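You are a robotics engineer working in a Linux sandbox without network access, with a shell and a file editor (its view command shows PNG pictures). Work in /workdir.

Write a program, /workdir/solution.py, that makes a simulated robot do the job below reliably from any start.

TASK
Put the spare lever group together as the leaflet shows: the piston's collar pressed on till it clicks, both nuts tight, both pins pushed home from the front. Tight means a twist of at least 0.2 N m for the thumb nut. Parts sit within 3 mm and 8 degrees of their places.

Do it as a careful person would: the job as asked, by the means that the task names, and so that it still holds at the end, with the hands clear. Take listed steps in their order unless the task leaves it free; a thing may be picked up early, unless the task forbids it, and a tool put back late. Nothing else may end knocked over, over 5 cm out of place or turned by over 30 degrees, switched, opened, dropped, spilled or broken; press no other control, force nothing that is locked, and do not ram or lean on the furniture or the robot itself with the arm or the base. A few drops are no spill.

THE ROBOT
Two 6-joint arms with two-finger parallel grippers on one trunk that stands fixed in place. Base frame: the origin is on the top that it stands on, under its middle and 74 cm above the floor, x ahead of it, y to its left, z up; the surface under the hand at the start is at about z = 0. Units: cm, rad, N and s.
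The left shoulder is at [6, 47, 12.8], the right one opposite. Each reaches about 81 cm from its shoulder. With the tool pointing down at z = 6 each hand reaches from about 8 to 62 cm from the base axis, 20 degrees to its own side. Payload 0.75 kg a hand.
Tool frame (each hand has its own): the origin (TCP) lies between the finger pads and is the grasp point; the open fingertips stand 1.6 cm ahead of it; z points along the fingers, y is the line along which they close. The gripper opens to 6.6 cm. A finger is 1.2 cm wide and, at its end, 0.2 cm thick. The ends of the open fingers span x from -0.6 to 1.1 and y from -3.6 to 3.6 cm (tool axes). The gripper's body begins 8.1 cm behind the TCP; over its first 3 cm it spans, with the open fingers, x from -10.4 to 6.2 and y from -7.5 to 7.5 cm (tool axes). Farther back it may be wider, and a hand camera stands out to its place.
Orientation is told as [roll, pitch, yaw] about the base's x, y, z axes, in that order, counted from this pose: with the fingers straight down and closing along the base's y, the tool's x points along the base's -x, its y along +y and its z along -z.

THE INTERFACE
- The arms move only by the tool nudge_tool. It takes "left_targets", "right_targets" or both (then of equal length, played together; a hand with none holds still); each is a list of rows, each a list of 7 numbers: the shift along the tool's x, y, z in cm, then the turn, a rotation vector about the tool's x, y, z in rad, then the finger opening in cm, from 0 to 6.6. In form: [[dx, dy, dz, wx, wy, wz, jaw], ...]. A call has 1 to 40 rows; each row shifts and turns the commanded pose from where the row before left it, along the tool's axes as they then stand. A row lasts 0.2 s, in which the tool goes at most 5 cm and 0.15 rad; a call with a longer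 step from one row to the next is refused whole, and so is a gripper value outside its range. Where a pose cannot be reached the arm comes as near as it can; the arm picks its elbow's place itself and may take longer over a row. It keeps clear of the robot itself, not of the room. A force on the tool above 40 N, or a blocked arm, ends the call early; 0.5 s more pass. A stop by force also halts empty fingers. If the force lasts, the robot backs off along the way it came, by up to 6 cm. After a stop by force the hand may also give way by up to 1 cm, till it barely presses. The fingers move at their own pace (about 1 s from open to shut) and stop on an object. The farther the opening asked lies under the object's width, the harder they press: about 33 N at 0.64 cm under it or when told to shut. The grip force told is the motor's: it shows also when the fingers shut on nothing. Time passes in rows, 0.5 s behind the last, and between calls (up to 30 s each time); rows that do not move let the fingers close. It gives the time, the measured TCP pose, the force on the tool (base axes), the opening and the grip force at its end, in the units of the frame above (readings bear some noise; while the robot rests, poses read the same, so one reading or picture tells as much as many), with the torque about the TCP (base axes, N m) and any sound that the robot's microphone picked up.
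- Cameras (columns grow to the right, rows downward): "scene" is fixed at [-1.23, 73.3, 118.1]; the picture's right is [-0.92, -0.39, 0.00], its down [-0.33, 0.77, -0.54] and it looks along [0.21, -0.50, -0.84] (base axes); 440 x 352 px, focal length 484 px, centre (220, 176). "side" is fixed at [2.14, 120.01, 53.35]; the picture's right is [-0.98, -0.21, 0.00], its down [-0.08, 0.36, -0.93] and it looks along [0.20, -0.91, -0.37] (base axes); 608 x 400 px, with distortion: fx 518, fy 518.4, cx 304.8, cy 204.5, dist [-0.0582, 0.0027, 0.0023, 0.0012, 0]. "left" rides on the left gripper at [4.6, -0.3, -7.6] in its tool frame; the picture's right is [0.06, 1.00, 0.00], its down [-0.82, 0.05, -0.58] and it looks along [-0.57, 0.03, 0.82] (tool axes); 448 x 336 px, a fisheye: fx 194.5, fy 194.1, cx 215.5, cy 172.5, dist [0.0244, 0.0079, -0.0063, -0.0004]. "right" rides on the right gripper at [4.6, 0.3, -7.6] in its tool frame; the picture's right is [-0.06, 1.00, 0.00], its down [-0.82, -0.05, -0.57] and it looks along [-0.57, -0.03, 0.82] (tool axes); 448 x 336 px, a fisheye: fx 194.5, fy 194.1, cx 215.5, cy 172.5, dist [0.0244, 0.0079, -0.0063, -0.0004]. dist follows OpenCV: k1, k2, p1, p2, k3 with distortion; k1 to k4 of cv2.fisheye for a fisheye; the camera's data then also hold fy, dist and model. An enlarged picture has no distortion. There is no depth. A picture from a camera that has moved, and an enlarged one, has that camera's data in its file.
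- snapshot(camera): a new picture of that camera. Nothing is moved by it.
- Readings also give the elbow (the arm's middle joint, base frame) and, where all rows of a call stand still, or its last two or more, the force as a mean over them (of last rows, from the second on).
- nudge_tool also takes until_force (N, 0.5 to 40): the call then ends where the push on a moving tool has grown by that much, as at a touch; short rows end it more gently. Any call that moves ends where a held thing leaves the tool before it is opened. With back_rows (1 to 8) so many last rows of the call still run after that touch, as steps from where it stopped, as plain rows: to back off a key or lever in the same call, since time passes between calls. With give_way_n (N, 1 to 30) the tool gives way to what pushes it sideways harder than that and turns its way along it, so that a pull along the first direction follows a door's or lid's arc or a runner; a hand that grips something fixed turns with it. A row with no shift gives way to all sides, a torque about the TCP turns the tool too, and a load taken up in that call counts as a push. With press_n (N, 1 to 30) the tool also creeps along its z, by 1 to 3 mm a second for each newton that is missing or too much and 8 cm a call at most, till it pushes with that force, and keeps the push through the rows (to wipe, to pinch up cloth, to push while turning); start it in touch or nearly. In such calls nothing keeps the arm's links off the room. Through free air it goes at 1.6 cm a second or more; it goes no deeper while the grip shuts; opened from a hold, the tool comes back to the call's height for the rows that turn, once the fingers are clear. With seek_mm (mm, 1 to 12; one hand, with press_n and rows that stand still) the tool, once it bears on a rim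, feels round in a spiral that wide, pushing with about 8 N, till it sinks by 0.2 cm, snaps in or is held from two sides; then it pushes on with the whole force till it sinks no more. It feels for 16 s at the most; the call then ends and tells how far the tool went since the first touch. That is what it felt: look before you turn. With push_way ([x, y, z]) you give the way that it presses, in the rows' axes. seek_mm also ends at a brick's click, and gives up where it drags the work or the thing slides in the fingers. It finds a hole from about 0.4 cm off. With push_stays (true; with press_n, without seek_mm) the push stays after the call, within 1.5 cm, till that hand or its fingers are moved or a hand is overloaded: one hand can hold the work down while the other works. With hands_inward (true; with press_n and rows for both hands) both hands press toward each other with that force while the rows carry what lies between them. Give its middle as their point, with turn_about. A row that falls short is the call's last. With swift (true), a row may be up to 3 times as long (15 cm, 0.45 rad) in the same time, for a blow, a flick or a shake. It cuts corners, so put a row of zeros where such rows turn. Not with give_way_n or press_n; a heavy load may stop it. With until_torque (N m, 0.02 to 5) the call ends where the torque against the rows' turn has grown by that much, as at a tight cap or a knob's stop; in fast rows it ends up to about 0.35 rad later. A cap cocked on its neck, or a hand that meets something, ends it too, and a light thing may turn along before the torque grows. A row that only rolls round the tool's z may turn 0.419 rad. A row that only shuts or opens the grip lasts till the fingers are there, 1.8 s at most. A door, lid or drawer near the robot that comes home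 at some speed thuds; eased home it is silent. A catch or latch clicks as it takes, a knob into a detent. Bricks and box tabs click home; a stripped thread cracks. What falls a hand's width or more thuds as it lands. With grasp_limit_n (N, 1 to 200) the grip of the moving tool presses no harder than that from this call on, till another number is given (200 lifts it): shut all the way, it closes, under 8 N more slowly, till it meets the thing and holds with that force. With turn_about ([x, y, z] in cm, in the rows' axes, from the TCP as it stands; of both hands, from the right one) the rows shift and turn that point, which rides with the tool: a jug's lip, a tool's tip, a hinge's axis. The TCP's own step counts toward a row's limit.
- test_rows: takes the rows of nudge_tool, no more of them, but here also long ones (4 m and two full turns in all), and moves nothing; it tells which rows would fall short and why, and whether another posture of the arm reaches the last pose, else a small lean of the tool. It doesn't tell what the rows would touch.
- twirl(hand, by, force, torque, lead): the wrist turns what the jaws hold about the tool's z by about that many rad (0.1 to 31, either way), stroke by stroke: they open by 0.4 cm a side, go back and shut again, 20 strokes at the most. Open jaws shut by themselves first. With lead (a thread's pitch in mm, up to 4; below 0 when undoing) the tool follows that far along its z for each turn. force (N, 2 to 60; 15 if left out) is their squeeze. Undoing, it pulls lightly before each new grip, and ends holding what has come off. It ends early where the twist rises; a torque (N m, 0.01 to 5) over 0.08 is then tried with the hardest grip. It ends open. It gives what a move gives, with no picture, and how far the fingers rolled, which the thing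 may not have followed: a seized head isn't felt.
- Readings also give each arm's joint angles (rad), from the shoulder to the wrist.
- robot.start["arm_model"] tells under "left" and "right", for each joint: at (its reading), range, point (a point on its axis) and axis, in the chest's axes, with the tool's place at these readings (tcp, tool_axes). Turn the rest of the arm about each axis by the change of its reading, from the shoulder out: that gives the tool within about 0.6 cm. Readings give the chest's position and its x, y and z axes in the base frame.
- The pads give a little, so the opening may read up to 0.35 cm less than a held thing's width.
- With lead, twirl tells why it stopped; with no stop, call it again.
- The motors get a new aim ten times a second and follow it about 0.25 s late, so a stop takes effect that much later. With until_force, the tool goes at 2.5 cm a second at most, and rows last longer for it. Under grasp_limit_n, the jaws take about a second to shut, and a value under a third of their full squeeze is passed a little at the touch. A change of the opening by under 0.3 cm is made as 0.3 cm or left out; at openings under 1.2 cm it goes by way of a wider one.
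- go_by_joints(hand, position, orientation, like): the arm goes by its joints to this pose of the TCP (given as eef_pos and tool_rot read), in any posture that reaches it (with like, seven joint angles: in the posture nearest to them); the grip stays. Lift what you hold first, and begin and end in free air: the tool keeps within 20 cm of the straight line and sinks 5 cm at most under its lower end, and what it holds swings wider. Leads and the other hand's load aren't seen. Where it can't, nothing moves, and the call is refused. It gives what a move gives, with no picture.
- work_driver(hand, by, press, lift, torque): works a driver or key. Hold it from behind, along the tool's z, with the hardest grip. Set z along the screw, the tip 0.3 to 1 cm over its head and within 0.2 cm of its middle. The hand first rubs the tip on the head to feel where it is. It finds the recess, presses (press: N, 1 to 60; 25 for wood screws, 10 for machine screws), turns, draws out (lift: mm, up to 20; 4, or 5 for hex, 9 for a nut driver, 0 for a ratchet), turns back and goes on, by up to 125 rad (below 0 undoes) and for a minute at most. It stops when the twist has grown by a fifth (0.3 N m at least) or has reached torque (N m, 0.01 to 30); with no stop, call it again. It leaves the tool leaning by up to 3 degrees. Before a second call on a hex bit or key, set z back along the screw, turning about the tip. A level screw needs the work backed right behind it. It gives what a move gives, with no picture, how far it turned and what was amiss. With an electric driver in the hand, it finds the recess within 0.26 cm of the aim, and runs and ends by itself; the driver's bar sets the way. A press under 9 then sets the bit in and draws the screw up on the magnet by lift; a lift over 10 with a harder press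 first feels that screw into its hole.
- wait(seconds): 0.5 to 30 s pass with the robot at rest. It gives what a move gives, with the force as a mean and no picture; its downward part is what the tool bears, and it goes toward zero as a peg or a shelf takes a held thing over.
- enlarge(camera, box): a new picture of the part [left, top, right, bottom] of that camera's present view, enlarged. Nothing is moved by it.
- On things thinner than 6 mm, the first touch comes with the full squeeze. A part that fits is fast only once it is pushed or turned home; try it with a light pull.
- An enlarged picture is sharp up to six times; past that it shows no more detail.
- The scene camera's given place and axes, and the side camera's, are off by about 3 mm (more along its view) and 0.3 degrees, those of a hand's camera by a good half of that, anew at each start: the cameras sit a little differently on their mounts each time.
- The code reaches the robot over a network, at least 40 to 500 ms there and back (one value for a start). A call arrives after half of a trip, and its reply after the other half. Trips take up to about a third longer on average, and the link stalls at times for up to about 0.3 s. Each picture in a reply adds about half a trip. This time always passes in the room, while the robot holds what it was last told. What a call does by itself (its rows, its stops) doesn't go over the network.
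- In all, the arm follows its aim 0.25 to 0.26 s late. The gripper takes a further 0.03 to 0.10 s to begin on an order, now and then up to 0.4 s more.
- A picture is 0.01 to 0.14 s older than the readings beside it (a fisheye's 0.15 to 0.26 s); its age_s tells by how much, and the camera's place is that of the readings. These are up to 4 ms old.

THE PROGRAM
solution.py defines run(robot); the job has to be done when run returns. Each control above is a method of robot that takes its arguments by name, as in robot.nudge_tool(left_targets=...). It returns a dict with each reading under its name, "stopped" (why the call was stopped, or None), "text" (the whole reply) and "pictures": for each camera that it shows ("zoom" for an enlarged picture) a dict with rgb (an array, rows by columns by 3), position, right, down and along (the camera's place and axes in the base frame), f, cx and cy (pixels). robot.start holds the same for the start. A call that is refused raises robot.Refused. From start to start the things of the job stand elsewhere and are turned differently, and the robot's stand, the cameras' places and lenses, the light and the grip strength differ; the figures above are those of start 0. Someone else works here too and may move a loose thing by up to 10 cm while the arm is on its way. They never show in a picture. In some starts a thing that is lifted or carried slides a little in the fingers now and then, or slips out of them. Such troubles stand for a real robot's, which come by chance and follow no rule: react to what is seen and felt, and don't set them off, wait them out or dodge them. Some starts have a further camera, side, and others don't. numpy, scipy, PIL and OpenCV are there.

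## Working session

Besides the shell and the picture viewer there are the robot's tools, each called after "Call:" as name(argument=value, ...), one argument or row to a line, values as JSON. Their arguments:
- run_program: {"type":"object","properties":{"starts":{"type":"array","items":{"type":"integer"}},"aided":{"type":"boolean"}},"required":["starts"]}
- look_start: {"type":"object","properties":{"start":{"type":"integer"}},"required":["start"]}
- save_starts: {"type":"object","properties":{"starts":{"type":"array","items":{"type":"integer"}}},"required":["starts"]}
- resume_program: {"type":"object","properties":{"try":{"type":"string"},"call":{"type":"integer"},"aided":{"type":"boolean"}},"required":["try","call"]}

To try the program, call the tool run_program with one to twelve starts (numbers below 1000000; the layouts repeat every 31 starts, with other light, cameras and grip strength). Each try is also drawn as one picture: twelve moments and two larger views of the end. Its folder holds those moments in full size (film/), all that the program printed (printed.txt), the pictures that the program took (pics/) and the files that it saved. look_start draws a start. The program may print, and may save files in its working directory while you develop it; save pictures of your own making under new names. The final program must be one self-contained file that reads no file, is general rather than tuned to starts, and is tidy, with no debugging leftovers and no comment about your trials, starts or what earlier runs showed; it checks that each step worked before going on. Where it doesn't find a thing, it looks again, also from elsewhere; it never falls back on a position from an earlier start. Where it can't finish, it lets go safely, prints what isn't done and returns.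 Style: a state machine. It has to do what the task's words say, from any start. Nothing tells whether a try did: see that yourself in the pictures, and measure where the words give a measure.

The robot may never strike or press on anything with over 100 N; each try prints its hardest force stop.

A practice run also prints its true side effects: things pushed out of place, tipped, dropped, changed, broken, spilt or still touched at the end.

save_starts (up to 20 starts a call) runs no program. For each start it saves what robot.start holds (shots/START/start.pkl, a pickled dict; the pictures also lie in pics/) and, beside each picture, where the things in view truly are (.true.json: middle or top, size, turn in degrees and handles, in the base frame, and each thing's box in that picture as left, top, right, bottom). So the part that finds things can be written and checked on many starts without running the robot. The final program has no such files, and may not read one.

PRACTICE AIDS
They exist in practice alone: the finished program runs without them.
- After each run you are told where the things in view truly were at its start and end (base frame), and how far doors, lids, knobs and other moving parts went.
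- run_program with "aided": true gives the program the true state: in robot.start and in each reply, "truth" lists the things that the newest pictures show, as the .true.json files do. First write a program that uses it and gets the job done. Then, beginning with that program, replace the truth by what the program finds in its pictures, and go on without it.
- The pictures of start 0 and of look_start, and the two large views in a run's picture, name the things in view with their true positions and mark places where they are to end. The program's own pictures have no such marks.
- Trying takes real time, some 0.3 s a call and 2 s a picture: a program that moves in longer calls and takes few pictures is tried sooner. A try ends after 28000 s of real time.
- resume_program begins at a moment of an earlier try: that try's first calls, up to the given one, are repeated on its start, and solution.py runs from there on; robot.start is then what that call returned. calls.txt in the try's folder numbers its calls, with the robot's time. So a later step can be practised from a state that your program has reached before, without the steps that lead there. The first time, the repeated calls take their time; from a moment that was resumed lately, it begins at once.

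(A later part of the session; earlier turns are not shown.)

```bash
cd /workdir && sed -n '/^ *73[0-9] /,/^ *77[0-9] /p' runs/066_start231/log.txt | cut -c1-330 | head -90
```

```text
 730 1462.2   . nudge r 3 {'grasp_limit_n': 200} pos [ 18.64 -11.87  16.31] F [ 0.9 -0.6 -0.3] M [-0.14  0.18  0.08] w 2.74 0.1  
 730 1462.2   withdraw(right,_)
 731 1464.5    . nudge r 7  pos [ 18.79 -13.56  19.34] F [-1.7  0.2 -5.2] M [ 0.24 -0.09 -0.05] w 2.74 0.1  
 731 1464.5  STATE check | put a pin in | real 906 cpu 71
 732 1464.5    see group head OK score 0.71 n 229 chi 1.3 off [-0.03 -0.   -0.01] [-0.1 -0.1  0. ] sd 0.11 err [-0.01 -0.08  0.01] tilt 0.0/0 yaw 7.0/7.0 cpu 0.2
 732 1464.5    see lever OK score 0.72 n 429 chi 3.5 off [-0.02 -0.06  0.05] [ 0.  -0.1  0.1] sd 0.25 err [-0.06  0.02 -0.05] tilt 0.2/0 yaw 7.0/7.0 cpu 0.3
 733 1464.5    see lever OK score 0.83 n 401 chi 0.7 off [0.   0.   0.02] [ 0.1 -0.1  0.1] sd 0.04 err [-0.06  0.01 -0.05] tilt 0.2/0 yaw 6.9/7.0 cpu 0.2
 733 1464.5    see pin OK score 0.69 n 121 chi 3.1 off [0.   0.13 0.17] [ 3.5 -0.3  0.1] sd 0.24 err [-0.06 -0.09 -0.15] tilt 86.9/94 yaw 110.6/9.0 cpu 0.2
 733 1464.5  CHECKPOINT 17 733
 733 1464.5  STATE fetch | put a pin in | real 910 cpu 72
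 733 1464.5  take(pin,_)
 734 1467.8   . nudge r 1  pos [ 18.8  -13.55  19.46] F [ 0.2  1.3 -3.8] M [ 0.18 -0.08 -0.08] w 2.74 0.0  
 734 1467.8   approach(right,_)
 734 1467.8    park(left)
 734 1467.8    travel(right,_,_)
 735 1473.3     . nudge r 22  pos [ 31.45 -44.58  19.21] F [ 5.3 -2.9  1.6] M [0.03 0.14 0.13] w 2.74 0.1  
 735 1473.3     check_table(right)
 737 1476.5     . nudge r 8  pos [ 31.83 -44.89   9.28] F [ 0.1 -2.1  3.8] M [0.16 0.07 0.18] w 2.74 0.0  
 737 1476.5   sight(right,parts board)
 738 1476.5      see parts board OK score 0.74 n 545 chi 6.6 off [ 0.08  0.1  -0.11] [-0.  -0.4 -0.1] sd 0.15 err [-0.07 -0.17 -0.02] tilt 0.2/0 yaw -67.4/-68.0 cpu 0.2
 738 1476.5   sight(right,pin)
 739 1476.5      see pin OK score 0.61 n 111 chi 3.0 off [ 0.05 -0.01  0.03] [ 0.9 -0.   0.1] sd 0.12 err [ 0.   -0.12 -0.1 ] tilt 89.7/91 yaw -67.4/-68.0 cpu 0.1
 740 1480.1   . nudge r 8  pos [ 31.96 -45.11   6.09] F [1.4 0.1 4.5] M [0.17 0.05 0.19] w 2.74 0.0  
 740 1480.1  TRACE play < drive < step < settle < settle < take < fetch
 740 1480.1  CHECKPOINT t740 740
 740 1480.1  PRINT Trouble while trying to put a pin in: the right arm fell short
 740 1480.1  STATE recover | put a pin in | real 916 cpu 73
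 740 1480.1  check_load(left,_)
 740 1480.1  retreat(left)
 740 1480.1  check_load(right,_)
 740 1480.1  retreat(right)
 741 1481.9   . nudge r 3 {'grasp_limit_n': 200} pos [ 31.87 -45.18   5.94] F [ 0.9 -2.   2.3] M [0.17 0.04 0.19] w 3.56 0.1  
 741 1481.9   withdraw(right,_)
 742 1484.0    . nudge r 6  pos [ 31.59 -45.05   8.95] F [ 0.8  0.7 -6.3] M [-0.12 -0.07 -0.2 ] w 3.56 0.0  
 742 1484.0  STATE fetch | put a pin in | real 917 cpu 73
 742 1484.0  take(pin,_)
 743 1485.4   . nudge r 1  pos [ 31.55 -45.01   9.04] F [ 1.3  0.3 -5.1] M [-0.21 -0.03 -0.2 ] w 2.74 0.2  
 743 1485.4   approach(right,_)
 743 1485.4    park(left)
 743 1485.4    travel(right,_,_)
 743 1485.4     check_table(right)
 744 1485.4   sight(right,parts board)
 745 1485.4      see parts board OK score 0.71 n 543 chi 1.1 off [-0.04  0.04  0.03] [-0.  -0.1 -0.1] sd 0.11 err [-0.09 -0.16 -0.03] tilt 0.2/0 yaw -67.3/-68.0 cpu 0.2
 745 1485.4   sight(right,pin)
 746 1485.4      see pin OK score 0.64 n 110 chi 1.7 off [-0.01  0.03  0.04] [ 0.7 -0.  -0. ] sd 0.12 err [-0.05 -0.1  -0.12] tilt 89.6/91 yaw -67.4/-68.0 cpu 0.1
 747 1489.6   . nudge r 7  pos [ 31.85 -45.12   6.18] F [ 1.  -1.4  3.8] M [0.15 0.05 0.17] w 2.74 0.1  
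 747 1489.6  TRACE play < drive < step < settle < settle < take < fetch
 747 1489.6  CHECKPOINT t747 747
 747 1489.6  PRINT Trouble while trying to put a pin in: the right arm fell short
 747 1489.6  STATE recover | put a pin in | real 921 cpu 73
 747 1489.6  check_load(left,_)
 747 1489.6  retreat(left)
 747 1489.6  check_load(right,_)
 747 1489.6  retreat(right)
 748 1491.5   . nudge r 3 {'grasp_limit_n': 200} pos [ 31.91 -45.08   6.09] F [ 2.1 -2.   1.6] M [0.16 0.03 0.17] w 3.56 0.0  
 748 1491.5   withdraw(right,_)
 749 1493.6    . nudge r 6  pos [ 31.65 -44.92   9.2 ] F [-0.1  0.2 -5.9] M [-0.14 -0.11 -0.2 ] w 3.56 0.0  
 749 1493.6  STATE fetch | put a pin in | real 922 cpu 73
 749 1493.6  take(pin,_)
 750 1495.1   . nudge r 1  pos [ 31.64 -44.88   9.37] F [-0.8  1.9 -4.2] M [-0.18 -0.06 -0.19] w 2.74 0.0  
 750 1495.1   approach(right,_)
 750 1495.1    park(left)
 750 1495.1    travel(right,_,_)
 750 1495.1     check_table(right)
 752 1498.2     . nudge r 7  pos [ 31.64 -44.31   9.23] F [ 0.5 -1.  -4.4] M [0.17 0.17 0.05] w 2.74 0.1  
 752 1498.2   sight(right,parts board)
 753 1498.2      see parts board OK score 0.75 n 581 chi 1.8 off [-0.02 -0.04 -0.07] [ 0.1 -0.1 -0. ] sd 0.12 err [-0.07 -0.17 -0.03] tilt 0.2/0 yaw -67.3/-68.0 cpu 0.2
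 753 1498.2   sight(right,pin)
 754 1498.2      see pin OK score 0.71 n 100 chi 2.2 off [-0.02  0.02  0.03] [ 0.9  0.1 -0.6] sd 0.11 err [-0.07 -0.09 -0.12] tilt 89.4/91 yaw -67.3/-68.0 cpu 0.1
 755 1502.1   . nudge r 7  pos [ 31.77 -44.37   4.78] F [ 1.  -0.7  3.4] M [0.12 0.17 0.14] w 2.74 0.0  
 755 1502.1     settled across 0.05 along 0.06 turn 0.5 band [0.72 0.92 0.92 1.14 0.91 1.08]
 755 1502.1   sight(right,pin)
 756 1502.1      see pin OK score 0.74 n 125 chi 7.0 off [ 0.01 -0.05 -0.06] [ 1.8  0.1 -0.5] sd 0.11 err [-0.02 -0.08 -0.11] tilt 89.1/91 yaw -67.4/-68.0 cpu 0.1
 756 1502.1     settled across 0.06 along -0.03 turn 0.7 band [0.72 0.92 0.92 1.14 0.91 1.08]
 756 1502.1   ease(right,_,0.90)
 757 1504.7    . nudge r 4  pos [ 32.64 -43.96   4.77] F [-5.8  0.7  0.7] M [0.12 0.21 0.17] w 2.74 0.0  
 758 1506.4    . nudge r 4  pos [ 33.55 -43.64   4.8 ] F [-5.7  0.   0.9] M [0.13 0.17 0.16] w 2.74 0.1  
 759 1508.2    . nudge r 4  pos [ 34.43 -43.28   4.79] F [-6.3  0.  -0.1] M [0.07 0.11 0.05] w 2.74 0.0  
 759 1508.2    -> -0.06
 759 1508.2     settled across 0.07 along 0.06 turn 0.3 band [0.72 0.92 0.92 1.14 0.91 1.08]
 760 1509.4   . nudge r 1  pos [ 34.47 -43.28   4.8 ] F [-1.1 -0.2  0.1] M [0.11 0.07 0.03] w 2.74 0.0  
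 761 1511.5   . nudge r 1 {'grasp_limit_n': 4.0} pos [ 34.46 -43.3    4.79] F [ 3.2 -1.2  0.1] M [0.06 0.25 0.09] w 1.32 5.8  
 761 1511.5   draw_out(right,_,_)
 761 1511.5    ease(right,_,0.55)
 762 1513.0     . nudge r 3  pos [ 34.16 -43.46   4.78] F [2.1 0.6 0.5] M [-0.05 -0.23 -0.14] w 1.32 5.4  
 763 1514.7     . nudge r 3  pos [ 33.7  -43.66   4.76] F [ 0.8  1.1 -0.5] M [-0.11 -0.18 -0.16] w 1.32 5.1  
 763 1514.7     -> 0.09
 764 1514.7      see parts board OK score 0.73 n 375 chi 1.8 off [ 0.03 -0.02  0.05] [-0.1  0.   0. ] sd 0.48 err [-0.07 -0.17 -0.03] tilt 0.2/0 yaw -67.3/-68.0 cpu 0.6
 764 1514.7      see pin OK score 0.52 n 68 chi 1.5 off [-0.03 -0.04  0.06] [-1.9  0.6 -1.2] sd 0.16 err [-0.05 -0.07 -0.23] tilt 92.1/91 yaw 40.8/-67.0 cpu 0.1
 764 1514.7    ease(right,_,0.55)
```

```bash
cd /workdir && cat src/a_geom.py src/i_find.py
```

```text
import itertools
import math
from contextlib import suppress
from functools import partial

import cv2
import numpy as np
from scipy import ndimage
from scipy.spatial import ConvexHull
from scipy.spatial.transform import Rotation

# ---------------------------------------------------------------- geometry (cm, rad)

EYE = np.eye(3)
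UP = np.array([0.0, 0.0, 1.0])
DOWNWARD = np.diag([-1.0, 1.0, -1.0])
CUBE = np.array(list(itertools.product((-1.0, 1.0), repeat=3)))


def rot(v):
    return cv2.Rodrigues(np.asarray(v, float).reshape(3, 1))[0]


def rotvec(R):
    return Rotation.from_matrix(R).as_rotvec()


def rot_x(a):
    c, s = math.cos(a), math.sin(a)
    return np.array([[1.0, 0, 0], [0, c, -s], [0, s, c]])


def rot_y(a):
    c, s = math.cos(a), math.sin(a)
    return np.array([[c, 0, s], [0, 1.0, 0], [-s, 0, c]])


def rot_z(a):
    c, s = math.cos(a), math.sin(a)
    return np.array([[c, -s, 0], [s, c, 0], [0, 0, 1.0]])


def frame(R=EYE, p=(0, 0, 0)):
    M = np.eye(4)
    M[:3, :3] = R
    M[:3, 3] = p
    return M


def shift(x=0.0, y=0.0, z=0.0):
    return frame(EYE, (x, y, z))


def flat(x, y, z=0.0, yaw=0.0):
    return frame(rot_z(yaw), (x, y, z))


def inv(M):
    return frame(M[:3, :3].T, -M[:3, :3].T @ M[:3, 3])


def carry(M, points):
    return np.asarray(points, float) @ M[:3, :3].T + M[:3, 3]


def yaw_of(M):
    return math.atan2(M[1, 0] - M[0, 1], M[0, 0] + M[1, 1])


def tilt_of(M):
    return math.acos(min(1.0, max(-1.0, M[2, 2])))


def wrap(a, period=2 * math.pi):
    return (a + period / 2) % period - period / 2


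def norm(v):
    return float(np.linalg.norm(v))


def unit(v):
    v = np.asarray(v, float)
    return v / np.maximum(np.linalg.norm(v, axis=-1, keepdims=True), 1e-12)


def skew(v):
    return np.array([[0, -v[2], v[1]], [v[2], 0, -v[0]], [-v[1], v[0], 0.0]])


def nudged(M, step):
    """The pose M shifted by step[:3] and turned by step[3:] about its origin, in its parent's axes."""
    return frame(rot(step[3:]) @ M[:3, :3], M[:3, 3] + step[:3])


def gap(M, goal):
    """The step for which nudged(M, step) is the goal."""
    return np.r_[goal[:3, 3] - M[:3, 3], rotvec(goal[:3, :3] @ M[:3, :3].T)]


def blend(A, B, t):
    return nudged(A, gap(A, B) * t)


def turn_onto(a, b):
    """The least rotation that takes the direction a to the direction b."""
    axis = np.cross(a, b)
    return rot(unit(axis) * math.atan2(norm(axis), float(np.dot(a, b))))


# ---------------------------------------------------------------- finding the parts

STATIONS = [(0, 20), (5, 38), (30, 44), (48, 46), (75, 28), (40, 26)]  # degrees inward and cm from the shoulder
STATION_HEIGHT = 30.0
LYING_CLEARNESS = 0.72  # the edges of a part that lies on its side show so much less clearly
STACKED = (SEAL, SPACER, COLLAR)
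ALIKE = (LINER, PISTON, *STACKED)
HEAD_TOP = np.array([(x, y, z) for x, z in ((-5.6, 15.8), (3.5, 9.1), (-3.5, 9.1)) for y in (-1, 1)] + [
    (0, y, z) for y in (-5.8, 5.8) for z in (9.1, 11.5)])
CIRCLE = np.array([(math.cos(a), math.sin(a), 0.0) for a in np.arange(0, 2 * math.pi, 0.1)])
BOARD_AREA = grid((-10.5, 10.6, 0.4), (-12, 12.1, 0.4), (BOARD_TOP, 1)).reshape(-1, 3)


def station(arm, inward, radius):
    """A posture for looking down on the table."""
    R = rot_z(-math.copysign(math.radians(inward), arm.shoulder[1]))
    return arm_angles(arm.shoulder, frame(R @ DOWNWARD, np.r_[(arm.shoulder + R[:, 0] * radius)[:2], STATION_HEIGHT]))


class Finder(Cell):
    """The cell with the skill of finding things."""

    def park(self, arm):
        q = station(arm, *STATIONS[0])
        if np.abs(arm.q - q).max() > 0.1:
            self.travel(arm, q)

    def rate(self, view, kind, pose, taken):
        """How well a part of this kind near this pose explains the view, and its pose in the camera's axes."""
        back = inv(view.pose())
        turn = {0: 0.01, 1: 0.08, 2: 0.8 if kind is PISTON else 0.1}[kind.symmetry] if stands_up(pose) else 0.15
        axes = in_axes(back[:3, :3])
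        cov = axes @ spread(0.6, 0.5 if view.camera.holder else 0.1, 0.03, turn) @ axes.T
        riders = [(back @ pose @ t.pose, t.body()) for t in self.things
                  if t.found and isinstance(t.holder, Thing) and t.holder.kind is kind]
        fit = locate(view.picture, kind.body, back @ pose, cov, riders)
        if fit is None or fit.count < 20:
            return 0.0, None
        clearness = 1.0 if stands_up(pose) else LYING_CLEARNESS
        return fit.score / clearness * view.overlap(kind, view.pose() @ fit.pose, taken), fit.pose

    def spot(self, view, thing, rest, holder=None):
        """Look for a thing in this pose of `rest`, on the table or on the board, and check it in an enlarged picture."""
        kind, camera = thing.kind, view.camera
        known = self.solids([holder, *(t for t in self.things if t.lost)])
        taken = view.covered(known, 0)
        spots = carry(holder.world(), BOARD_AREA) if holder else WORK_AREA
        if not stands_up(rest):
            spots = spots[self.clutter.distance(spots + 2 * UP) > 1.0]
        poses = view.likely_poses(kind, rest, spots, taken)
        rated = sorted(((*self.rate(view, kind, pose, taken), pose) for pose in poses), key=lambda r: -r[0])
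        for rating, seen, pose in rated[:3]:
            if rating < 0.3:
                break
            rough = view.pose() @ seen
            twins = [t.middle() for t in self.things if t.kind is kind and not t.lost]
            if any(norm(twin - carry(rough, kind.middle)) < 1.4 * kind.radius for twin in twins):
                continue
            close = self.view(camera, carry(rough, kind.points))
            taken = close.covered(known, 0)
            turned_round = flat(*2 * carry(rough, kind.middle)[:2], 0, math.pi) @ rough
            nears = [rough] + [turned_round] * (kind.symmetry == 1 or not stands_up(rest))
            rating, seen = max((self.rate(close, kind, near, taken) for near in nears), key=lambda r: r[0])
            rivals = [k for k in ALIKE if k is not kind and kind in ALIKE]
            in_view = close.sample(close.open, carry(rough, kind.points)).mean()
            if rating > 0.42 and in_view > 0.7 and all(self.rate(close, k, rough, taken)[0] < rating for k in rivals):
                if self.adopt(close, thing, seen, rest, holder):
                    return True
        return False

    def adopt(self, view, thing, seen, rest, holder):
        """Take a pose in the camera's axes, set level on its top, as the place of a thing."""
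        M = view.pose() @ seen
        pose = flat(M[0, 3], M[1, 3], BOARD_TOP if holder else 0.0, yaw_of(M @ inv(rest))) @ rest
        cov = spread(5.0, 0.02, 0.003, 0.3 if thing.kind.symmetry or not stands_up(rest) else 0.01)
        thing.put(inv(holder.world()) @ pose if holder else pose, cov, holder)
        thing.found = bool(self.measure(view.picture, view.camera, thing, 0.45 if stands_up(rest) else 0.38, [seen]))
        return thing.found

    def search_with(self, camera):
        """Look for all that is lost in one new view; gives the view."""
        view = self.view(camera)
        board = next(t for t in self.things if t.kind is BOARD)
        for thing in self.missing():
            kind = thing.kind
            rests = [rest_of(kind)] + ([TIPPED[kind]] if thing.may_have_fallen and kind in TIPPED else [])
            if (kind is NUT and not board.found or self.seen_at_haunt(camera, thing)
                    or any(self.spot(view, thing, rest) for rest in rests)):
                continue
            if (kind is NUT or thing.haunts and kind not in (HEAD, BOARD)) and board.found and self.in_sight(camera, board):
                self.spot(self.view(camera, board.points()), thing, rests[0], board)
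        return view

    def seen_at_haunt(self, camera, thing):
        """Look for a lost thing near the places where it is most likely to be."""
        for (pose, holder, berth), doubt in itertools.product(thing.haunts, (0.2, 1.0)):
            thing.put(pose, doubt ** 2 * spread(1.0, 0.3 if holder else 0.05, 0.08 if holder else 0.03, 0.1), holder, berth)
            sees = self.sees_stacked if berth and thing.kind in STACKED else self.sees_near
            if not thing.lost and sees(camera, thing):
                return True
            thing.found = False
        return False

    def sees_near(self, camera, thing):
        around = (thing.points()[::5, None] + 1.5 * CUBE).reshape(-1, 3)
        return (self.in_sight(camera, thing) and not self.is_hidden(camera, thing)
                and self.measure(self.picture(camera, around, 60), camera, thing, 0.6))

    def sees_stacked(self, camera, ring):
        """Whether a ring tops the stack in the liner, in which dark and bright rings take turns.

        The stack may hang on the piston's boss until the collar is pressed.
        """
        head = ring.holder
        if not camera.lens.shows(camera.lens.project(carry(inv(camera.world()), ring.middle())), 10):
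            return False
        view = self.view(camera, carry(head.world(), HEAD_TOP))
        self.belief.loosen(head, spread(0.1, 0, 0, 0.008))
        if not self.measure(view.picture, camera, head):
            return False

        def shades(radius, z):
            points = carry(head.world(), CIRCLE * radius + UP * z)
            seen = view.sample(view.open, points)
            for pose, body in self.blockers(camera, ring):
                for shape in body:
                    seen &= ~shape.hides(inv(pose)[:3, 3], carry(inv(camera.world() @ pose), points), 0.98)
            return view.sample(view.picture.rgb[..., 0], points[seen])

        lip, face = shades(2.78, LIP_Z), ring.pose[2, 3] + (0.4 if ring.kind is COLLAR else 0.8)
        tops = [shades(1.9, face + hang) for hang in (0.0, 0.6, 1.2, 1.8)]
        return len(lip) > 20 and any(len(top) > 12 and np.mean((top < 0.28 * np.median(lip)) == (ring.kind is SEAL)) > 0.7
                                     for top in tops)

    def sight_tongue(self, camera, piston):
        """Find how the piston is turned, from the flat end of its rod."""
        if not stands_up(piston.world()):
            return
        picture = self.picture(camera, carry(piston.world(), CUBE * 1.4 + (0, 0, 11.6)), 60)
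        seen = inv(camera.world()) @ piston.world()
        self.belief.loosen(piston, spread(0, 0, 0, 1.0))
        starts = [seen @ flat(0, 0, 0, a) for a in np.radians(np.arange(-75, 91, 15))]
        if not self.measure(picture, camera, piston, 0.36, starts):
            piston.put(piston.pose, spread(0.15, 0.03, 0.004, 0.1), piston.holder, piston.berth)

    def in_sight(self, camera, thing):
        uv = camera.lens.project(carry(inv(camera.world()), thing.middle()))
        if camera.holder:
            return abs(uv[0] - camera.lens.centre[0]) < 110 and 20 < uv[1] < camera.lens.centre[1] - 30
        return bool(camera.lens.shows(uv, 10))

    def glance_round(self, camera, most=4):
        """Measure some things that the camera has in sight, the large ones first."""
        near = [t for t in self.things if not t.lost and not t.holder and self.in_sight(camera, t)]
        for thing in near[:most]:
            if self.measure(self.picture(camera, thing.points(), 60), camera, thing, 0.5) and thing.kind is PISTON:
                self.sight_tongue(camera, thing)

    def check_table(self, arm):
        """Make sure from above that the things near the hand still stand where they did."""
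        view = self.view(arm.camera)
        near = [t for t in self.things if not (t.lost or t.holder) and norm((t.middle() - arm.world()[:3, 3])[:2]) < 25]
        gone = [thing for thing in near if view.lacks(thing)]
        for thing in gone:
            thing.lose()
        if gone:
            raise Trouble("not in its place: " + ", ".join(thing.kind.name for thing in gone))

    def missing(self):
        return [t for t in self.things if not t.found]

    def search(self, whole=False):
        """Look for what is lost from more and more places; for the `whole` round, gives all views."""
        views = []
        for arm in self.arms:
            if not arm.held and arm.jaw < JAW_MAX and clearance(arm, arm.q, JAW_MAX, self.room(arm), NO_LOAD) > 1.0:
                self.set_jaw(arm, JAW_MAX, rows=3)
        for camera in [arm.camera for arm in self.arms if not whole] + self.fixed_cameras:
            if whole or self.missing():
                views.append(self.search_with(camera))
        for arm, (index, where) in itertools.product(self.arms, enumerate(STATIONS)):
            if not (whole or self.missing()):
                break
            self.park(self.other(arm))
            if self.route(arm, station(arm, *where)) is not None:
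                self.travel(arm, station(arm, *where))
                self.glance_round(arm.camera)
                views += [self.search_with(camera) for camera in [arm.camera] + self.fixed_cameras[:1] * (index % 2 == 0)]
        return views

    def survey(self):
        """Find the parts, learn how the arms and cameras stand, and map what else is on the table."""
        for arm in self.arms:
            self.park(arm)
            for width in (1.2, 3.0, JAW_MAX):
                self.set_jaw(arm, width, rows=4)
                self.measure_fingers(arm)
        views = self.search(whole=True)
        self.clutter = Clutter(views, self.stands() + self.solids())
```

```bash
cd /workdir && cat src/g_plan.py src/h_moves.py
```

```text
# ---------------------------------------------------------------- grips

class Grip:
    """The tool's pose in a part's frame, the part's width there, and how much this grip is to be avoided."""

    def __init__(self, pose, width, cost):
        self.pose, self.width, self.cost = pose, width, cost


def pinch(point, width, lean, azimuth=0.0, depth=0.0, cost=0.0, at=np.eye(4), ends=PINCH):
    """A grip from above, leaning about the line along which the fingers close; their ends go `depth` past `point`."""
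    R = rot_z(azimuth) @ DOWNWARD @ rot_y(math.radians(lean))
    return Grip(at @ frame(R, point + R @ (depth * UP - ends)), width, cost)


def poke(z, width, lean, cost, at=np.eye(4)):
    """A pose of the fingers in which the lower corners of their ends bear on a face at height z."""
    return pinch((0, 0, z), width, lean, cost=cost, at=at, ends=PINCH - (0.45 * np.clip(lean / 10, -1, 1), 0, 0))


ON_ROLL_AXIS = PINCH * (0, 0, 1)
USUAL_LEANS = (0, 8, -8, 16, -16, 24, -24, 32, -32, -40)
HEAD_UP = frame(rot_x(math.pi))  # a pin's frame, turned over
PIN_LEANS = [(sign * lean, ((lean - 50) / 40) ** 2 + tip_hidden)
             for lean in (75, 65, 55, 45, 30, 15) for sign, tip_hidden in ((-1, 0), (1, 0.7))]


def grips_for(kind, pose):
    """The grips for a part of this kind that lies at this pose."""
    def upright(z, width, leans=USUAL_LEANS, x=0.0, y=0.0, cost=0.0, depth=0.0, **more):
        return [pinch((x, y, z + (0 if depth else 0.45 * abs(math.sin(math.radians(lean))))), width, lean, depth=depth,
                      cost=cost + (lean / 30) ** 2, **more) for lean in leans]

    if kind in TIPPED and not stands_up(pose):
        heights, width, depth = ((3.4,), 5.43, 0.9) if kind is LINER else ((4.3, 7.5), 1.6, 0.6)
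        return [pinch((0, 0, z), width, sign * lean, math.pi / 2, depth, ((lean - 45) / 50) ** 2 + z - heights[0])
                for z in heights for lean in range(30, 121, 10) for sign in (1, -1)]
    if kind is LINER:
        return upright(6.25, 6.0, depth=1.1)
    if kind is PISTON:
        return upright(11.45, 0.8) + [g for a in range(12) for g in upright(9.6, 1.6, azimuth=a * math.pi / 12, cost=0.6)]
    if kind in (SEAL, SPACER):
        return upright(0.25, 2 * kind.high[0])
    if kind is COLLAR:
        return upright(0.7, 2.7)
    if kind is NUT:
        return upright(0.6, 2.6, ends=ON_ROLL_AXIS)
    if kind is COVER:
        return [g for y in np.arange(-3.5, 3.6, 0.5) for g in upright(
            0.25, 5.8, range(-45, 36, 5), y=y, azimuth=math.pi / 2, cost=(y / 2) ** 2)]
    if kind is LEVER:
        return [g for a in (0, math.pi) for g in upright(-0.3, 1.68, x=1.7, azimuth=a)]
    from_the_tip = [(sign * lean, 1 + lean / 90) for lean in range(90, 151, 12) for sign in (1, -1) if pose[2, 3] < 2]
    return [pinch((0, 0, 0.95), 1.38, lean, depth=0.35, cost=cost, at=HEAD_UP) for lean, cost in PIN_LEANS + from_the_tip]


def turns_of(kind, count=24):
    """The turns about its z that leave a part as it is."""
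    return [flat(0, 0, 0, a) for a in np.linspace(0, 2 * math.pi, kind.symmetry or count, endpoint=False)]


# ---------------------------------------------------------------- postures and ways

FINGER_ROOM = np.tile(np.minimum(0.25 * (PINCH[2] - FINGER_SKIN[:, 2]), 1.2) + 0.1, 2)
LINK_RADIUS, FREE_AIR, TRAVEL_HEIGHTS = 4.5, 1.8, (17.5, 20.5, 24.0, 28.5)
NO_LOAD = np.zeros((0, 3))
BETWEEN_FINGERS = PINCH - np.outer(np.arange(0, 8, 1.5), UP)


def posture_cost(arm, q):
    """Low for postures far from the arm's limits, above all from a straight elbow, with the forearm little rolled."""
    near = np.r_[np.minimum(q - JOINT_LOW, JOINT_HIGH - q) / (0.3, 0.2, 0.3, 0.3, 0.3, 0.4),
                 (SHOULDER_LIFTS - arm.burden(q)) / 12]
    straight = max(0.0, 1.0 + ELBOW_SET - q[2])
    return float((np.maximum(1 - near, 0) ** 2).sum() + 14 * straight ** 2 + 0.03 * q[5] ** 2 + 0.2 * q[3] ** 2)


def link_clearance(arm, links, room):
    away = np.linalg.norm(links[:, :2] - arm.shoulder[:2], axis=1) > 18
    return room.distance(links[away], 10.0).min() - LINK_RADIUS if away.any() else 5.0


def elbow_room(arm, q, width, room, own=None):
    """The least share of the room that each part of the hand would like; `own` is the thing between the fingers."""
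    fingers, palm, links = arm.outline_at(q, width)
    shares = [(room.distance(fingers, 2.0) / FINGER_ROOM).min(), room.distance(palm, 3.0).min() / 2.5,
              link_clearance(arm, links, room) / 2.5]
    return min(shares + ([own.distance(palm, 1.5).min() / 1.0] if own else []))


def clearance(arm, q, width, room, load):
    fingers, palm, links = arm.outline_at(q, width)
    points = np.vstack([fingers[::3], palm, carry(arm.pose_at(q), np.vstack([load, BETWEEN_FINGERS]))])
    return min(room.distance(points).min(), link_clearance(arm, links, room) + 1.0)


def leaned_into_reach(arm, tool, pivot, bend=0.62):
    """The posture for a pose, with the hand leaning about `pivot` if it has to, to reach it or to keep the elbow's `bend`."""
    axis = unit(np.cross(pivot - arm.shoulder, UP)) * np.sign(norm((pivot - arm.shoulder)[:2]) - 32)
    for lean in np.radians(np.arange(0, 39, 1.5)):
        q = arm.reach(shift(*pivot) @ frame(rot(axis * lean)) @ shift(*-pivot) @ tool)
        if q is not None and q[2] > ELBOW_SET + bend:
            return q
    return None


def way_out(arm, tool, back, width, room, load=NO_LOAD, rise=0.0):
    """Postures from a pose out into free air: straight by `back`, then up by `rise` at least. None if there is no way."""
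    way = [arm.reach(shift(*back * t) @ tool, 0.8) for t in np.linspace(0, 1, int(norm(back) / 1.5) + 2)]
    if any(q is None for q in way):
        return None
    tool = shift(*back) @ tool
    hanging = carry(tool, np.vstack([load, PINCH]))
    pivot = np.r_[carry(tool, PINCH)[:2], hanging[:, 2].min()]
    for height in np.arange(1.5, 26, 1.5):
        q = leaned_into_reach(arm, shift(z=height) @ tool, pivot + UP * height)
        if q is None or elbow_room(arm, q, width, room) < 0.15:
            return None
        way.append(q)
        if height >= rise and clearance(arm, q, width, room, load) >= FREE_AIR:
            return way
    return None


class Stand:
    """How an arm stands to hold a part at some pose: the part's turn, the way out from there, and the cost."""

    def __init__(self, turn, way, cost):
        self.turn, self.way, self.cost = turn, way, cost


def best_stand(arm, pose, kind, grip, back, width, room, loaded, limit=9.0, slack=0.0):
    """The best way to hold a part of this kind at `pose` with this grip, or None."""
    options = []
    for turn in turns_of(kind):
        q, drawn_back = (arm.reach(shift(*back * t) @ pose @ turn @ grip.pose, slack) for t in (0, 1))
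        if q is not None and drawn_back is not None:
            options.append((max(posture_cost(arm, q), posture_cost(arm, drawn_back)), q, turn))
    own = Room(posed(pose, kind.solids), table=False)
    load = carry(inv(grip.pose), kind.points) if loaded else NO_LOAD
    options.sort(key=lambda o: o[0])
    rated = []
    for _ in range(6):
        while options and options[0][0] < min([limit] + [r[0] for r in rated]):
            cost, q, turn = options.pop(0)
            share = elbow_room(arm, q, width, room, own)
            if share > 0.15:
                rated.append((cost + 4 * max(0.0, 1 - share) ** 2 + 20 * max(0.0, 0.27 - share), turn))
        rated.sort(key=lambda r: r[0])
        if not rated or rated[0][0] >= limit:
            break
        cost, turn = rated.pop(0)
        way = way_out(arm, pose @ turn @ grip.pose, back, width, room, load)
        if way and any(way_up(arm, way[-1], width, room, load, height, 1.8) for height in TRAVEL_HEIGHTS[1:3]):
            return Stand(turn, way, cost)
    return None


def lowest(arm, q, load):
    return carry(arm.pose_at(q), np.vstack([load, PINCH]))[:, 2].min()


def lifted(arm, q, load, height):
    """The posture with the hand straight above, leaning if it has to, and all that hangs above `height`."""
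    tool, rise = arm.pose_at(q), height - lowest(arm, q, load)
    above = leaned_into_reach(arm, shift(z=rise) @ tool, carry(tool, PINCH) + UP * rise) if rise > 0 else q
    return swung_up(arm, q, load, height) if above is None or np.abs(above - q).max() > 1.0 else above


def swung_up(arm, q, load, height):
    """The posture with the arm swung up about the shoulder till all that hangs is above `height`."""
    q = q.copy()
    while lowest(arm, q, load) < height and q[1] > JOINT_LOW[1] + 0.3:
        q[1] -= 0.03
        q[4] = min(q[4] + 0.03, max(q[4], JOINT_HIGH[4] - 0.05))
        if q[1] + q[2] > 2.2:
            q[2] -= 0.03
            q[4] = min(q[4] + 0.03, JOINT_HIGH[4] - 0.05)
    return q


def free_way(arm, postures, width, room, load, margin):
    """Whether straight lines in joint space through these postures keep clear by `margin`, or less near the ends."""
    ends = [(arm.pose_at(q)[:3, 3], clearance(arm, q, width, room, load) - 0.4) for q in (postures[0], postures[-1])]
    slack = max(0.3, arm.excess(postures[0]), arm.excess(postures[-1]))
    for a, b in zip(postures, postures[1:]):
        count = int(np.abs((b - a) * (55, 55, 40, 20, 20, 12)).max() / 2.0) + 1
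        for t in np.arange(1, count + 1) / count:
            q = a + (b - a) * t
            wanted = min([margin] + [spare + 0.2 * norm(arm.pose_at(q)[:3, 3] - end) for end, spare in ends])
            if arm.excess(q) > slack + 0.01 or clearance(arm, q, width, room, load) < wanted:
                return False
    return True


def way_up(arm, q, width, room, load, height, margin):
    """Postures from `q` in free air up to a height, by a step aside if something overhangs. None if there is no way."""
    def climbs():
        yield [lifted(arm, q, load, height)]
        yield [swung_up(arm, q, load, height)]
        for distance, angle in itertools.product((3, 6, 10), np.arange(8) * math.pi / 4):
            aside = arm.reach(shift(*rot_z(angle)[:, 0] * distance + UP * 1.5) @ arm.pose_at(q))
            if aside is not None:
                yield [aside, lifted(arm, aside, load, height)]

    for stops in climbs():
        if (arm.excess(stops[-1]) <= max(0.3, arm.excess(q)) and clearance(arm, stops[-1], width, room, load) > margin
                and free_way(arm, [q, *stops], width, room, load, margin)):
            return stops
    return None


def route(arm, goal, width, room, load):
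    """The postures up and over the top of what stands on the table, and those down to `goal`; None if there is no way."""
    start = arm.q
    if norm(arm.pose_at(start)[:3, 3] - arm.pose_at(goal)[:3, 3]) < 7 and free_way(arm, [start, goal], width, room, load, 3.0):
        return [], [goal]
    for margin, height in itertools.product((3.0, 1.5), TRAVEL_HEIGHTS):
        up = way_up(arm, start, width, room, load, height, margin)
        down = up and way_up(arm, goal, width, room, load, height, margin)
        for pull in (0, 0.3, 0.6) if down else ():
            drawn = [np.clip(swung_up(arm, q + (0, -pull, pull, 0, 0, 0), load, height), JOINT_LOW, JOINT_HIGH)
                     for q in (up[-1], down[-1]) if pull]
            if free_way(arm, [up[-1], *drawn, down[-1]], width, room, load, margin):
                return [*up, *drawn, down[-1]], [*down[:-1], goal]
    return None
# ---------------------------------------------------------------- planning to move a part

RELAY_COST, RELAY_AREA = 2.0, np.array([18.0, 0.0])
CROWDING = 13.0  # a part this near may be in the way of a hand


class Place:
    """Where a part is to rest: a pose on `holder`, or on the table if there is none.

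    The part comes along `axis` from `back` cm away and is let go `drop` cm before it is there.
    `gates` are the distances on that way at which it meets an opening.
    """

    slides = False

    def __init__(self, holder, pose, back, drop=0.05, gates=(), axis=UP):
        self.holder, self.pose, self.back, self.drop, self.gates, self.axis = holder, pose, back, drop, gates, axis

    def way(self):
        return self.holder.world()[:3, :3] @ self.axis if self.holder else self.axis

    def world(self, distance=0.0):
        return shift(*self.way() * distance) @ (self.holder.world() @ self.pose if self.holder else self.pose)

    def has_entered(self, pose):
        """Whether a part at this pose is past the first gate."""
        off = (pose - self.world())[:3, 3]
        along = off @ self.way()
        return bool(self.gates) and along < self.gates[0] - 0.3 and norm(off - along * self.way()) < 0.8

    def bends(self):
        """The distances between which the way in steps aside."""
        return ()


class PinHole(Place):
    """A pin's place in the lever. If the lever `slides`, the pin's tip takes it along to where the holes are in line."""

    TIP_IN, IN_LINE = 2.18, -0.04

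    def __init__(self, lever, x, slides):
        super().__init__(lever, shift(x, -0.84, 0) @ ALONG_Y, 3.7, 0.08, [2.5], FRONT)
        self.slides = slides

    def slid(self):
        return self.holder.pose[0, 3] - self.IN_LINE if self.slides else 0.0

    def world(self, distance=0.0):
        return shift(*-self.holder.world()[:3, 0] * self.slid() * (distance < self.TIP_IN)) @ super().world(distance)

    def bends(self):
        return (self.TIP_IN, self.TIP_IN - 0.01) if self.slid() > 0.25 else ()


class Move:
    """An arm and a grip to bring a part to a place, with how the arm stands to take it."""

    def __init__(self, arm, grip, place, take, cost):
        self.arm, self.grip, self.place, self.take, self.cost = arm, grip, place, take, cost


def wide_for(grip):
    return min(grip.width + 1.4, JAW_MAX)


def loose_for(width):
    return min(width + (1.4 if width < 2 else 0.8), JAW_MAX)


def way_off(kind, pose, grip, berth):
    """The straight way by which a part is taken up; the open fingers come by it too."""
    if berth:
        return berth.way() * max(1.0, float((berth.world(berth.back) - pose)[:3, 3] @ berth.way()))
    ends = carry(pose @ grip.pose, PINCH)[2]
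    return UP * max(1.0, carry(pose, kind.points)[:, 2].max() - ends + 0.7)


def stand_to_take(arm, kind, pose, grip, room, berth, limit):
    return best_stand(arm, pose, kind, grip, way_off(kind, pose, grip, berth), wide_for(grip), room, True, limit)


def stand_to_leave(arm, kind, place, grip, room, limit, drop, slack=0.0):
    back = place.way() * (place.back - drop)
    return best_stand(arm, place.world(drop), kind, grip, back, loose_for(grip.width), room, True, limit, slack)


def stand_with_load(arm, place, room, limit):
    """The stand for leaving the held part as it lies in the fingers, or None; and how far before its place to let go."""
    best, drop = None, place.drop
    for sooner in (0.0, 0.2, 0.45):
        stand = stand_to_leave(arm, arm.held.kind, place, Grip(inv(arm.held.pose), arm.width, 0), room,
                               best.cost - 2.0 if best else limit, place.drop + sooner, 0.6)
        if stand:
            best, drop = stand, place.drop + sooner
    return best, drop


def best_move(kind, pose, berth, place, rooms, shunned, limit=9.0):
    """The best way for one of the arms in `rooms` to bring a part from `pose` to its place; None if there is none.

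    Grips like those of the `shunned` moves cost more.
    """
    best = None
    for grip, (arm, room) in itertools.product(sorted(grips_for(kind, pose), key=lambda g: g.cost), rooms.items()):
        cost = grip.cost + sum(move.arm is arm and norm(gap(move.grip.pose, grip.pose)[3:]) < 0.2 for move in shunned)
        left = (best.cost if best else limit) - cost
        leave = left > 0 and stand_to_leave(arm, kind, place, grip, room, left, place.drop)
        take = leave and stand_to_take(arm, kind, pose, grip, room, berth, left - leave.cost)
        if take:
            best = Move(arm, grip, place, take, cost + take.cost + leave.cost)
    return best


def free_spots(kind, rest, room, toward):
    """Places on the table for a part in this pose of `rest`, the roomiest and nearest to `toward` first."""
    yaws = np.arange(8 if kind is LEVER or not stands_up(rest) else 4 if kind.symmetry else 1) * math.pi / 4
    above = Room([], table=False)
    above.back, above.size, above.clutter = room.back, room.size, room.clutter
    rated = []
    for x, y, yaw in itertools.product(np.arange(8, 48, 2.5), np.arange(-30, 31, 2.5), yaws):
        pose = flat(x, y, 0, yaw) @ rest
        free = above.distance(carry(pose, kind.points[::4]), 6.0).min()
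        if free > 2.0:
            rated.append((0.08 * norm(pose[:2, 3] - toward) + 0.25 * (6.0 - free) ** 1.5, pose))
    return [Place(None, pose, 1.5) for _, pose in sorted(rated, key=lambda r: r[0])]


def unlike(spots, count):
    """The first few of these spots that differ much from each other."""
    picked = []
    for spot in spots:
        if len(picked) < count and all(norm(gap(spot.pose, other.pose) * (1, 1, 1, 8, 8, 8)) > 6 for other in picked):
            picked.append(spot)
    return picked


def first_move(thing, place, rooms, shunned):
    """The move that brings a thing to its place, or else to a spot on the table from which that can be done.

    A tipped part that cannot be set upright from where it lies is first laid down with its top toward the shoulder.
    """
    kind, pose, room = thing.kind, thing.world(), next(iter(rooms.values()))
    tipped = kind in TIPPED and not stands_up(pose)
    best = None if tipped else best_move(kind, pose, thing.berth, place, rooms, shunned)
    cost = best.cost if best else math.inf
    if cost < 3.0:
        return best
    for count, spot in enumerate(unlike(free_spots(kind, rest_of(kind), room, RELAY_AREA), 8 if tipped else 24)):
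        if count < 4 or best is None:
            first = best_move(kind, pose, thing.berth, spot, rooms, shunned, min(9.0, cost - RELAY_COST))
            left = first and min(9.0, cost - RELAY_COST - first.cost)
            second = first and best_move(kind, spot.pose, None, place, rooms, shunned, left)
            if second:
                best, cost = first, first.cost + second.cost + RELAY_COST
    for spot in unlike(free_spots(kind, TIPPED[kind], room, RELAY_AREA), 40) if tipped and best is None else ():
        facing = {arm: rooms[arm] for arm in rooms if unit(arm.shoulder - spot.pose[:3, 3]) @ spot.pose[:3, 2] > 0.75}
        best = best or best_move(kind, pose, None, spot, facing, shunned)
    return best


def move_away(thing, crowded, rooms):
    """A move that takes a loose thing that is near a `crowded` point to a spot well away from there; or None."""
    if norm(thing.middle() - crowded) > CROWDING:
        return None
    spots = free_spots(thing.kind, rest_of(thing.kind), next(iter(rooms.values())), RELAY_AREA)
    spots = unlike([spot for spot in spots if norm(spot.pose[:3, 3] - crowded) > CROWDING + 2], 6)
    return next(filter(None, (best_move(thing.kind, thing.world(), None, spot, rooms, []) for spot in spots)), None)
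```

```bash
cd /workdir && cat dev/build.py dev/smoke.py; python3 dev/lint.py | head -40; awk 'length>120' src/*.py | wc -l; awk 'length>130' src/*.py | wc -l
```

```text
"""python3 dev/build.py [experiment.py] [KEY=value ...]: builds solution.py; with no arguments the clean one."""
import sys,glob
src=''.join(open(f).read().rstrip('\n')+'\n\n\n' for f in sorted(glob.glob('/workdir/src/*.py'))).rstrip('\n')+'\n'
args=sys.argv[1:]
if args:
    opts={a.split('=')[0]:eval(a.split('=',1)[1]) for a in args if '=' in a}
    src+='\nDEV = '+repr(opts)+'\n'+open('/workdir/dev/harness.py').read()
    for a in args:
        if a.endswith('.py'): src+='\n'+open('/workdir/dev/'+a).read()
open('/workdir/solution.py','w').write(src)
compile(src,'solution.py','exec'); print(len(src.splitlines()),'lines')
"""Runs solution.py against a robot that refuses its first call: catches errors in the wiring."""
import runpy,pickle,os
os.makedirs('/tmp/smoke',exist_ok=True); os.chdir('/tmp/smoke')
class R:
    start=pickle.load(open('/workdir/shots/0/start.pkl','rb'))
    class Refused(Exception): pass
    def nudge_tool(s,**k): raise KeyError('first call reached')
try: runpy.run_path('/workdir/solution.py')['run'](R())
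except KeyError as e: print(e)
unused local h in solid_skin
unused local image in gradient
unused local uv in edge_slopes
unused local gain in slide
unused local tangents in unsure_steps
unused local pull in route
unused local local in overlap
unused local face in sees_stacked
unused local seen in sight_tongue
unused local view in check_table
unused local picture in look
unused local picture in find_load
unused local axes in find_load
unused local blockers in find_load
unused local ends in withdraw
unused local hand in retreat
unused local room in turning_stand
36
0
```

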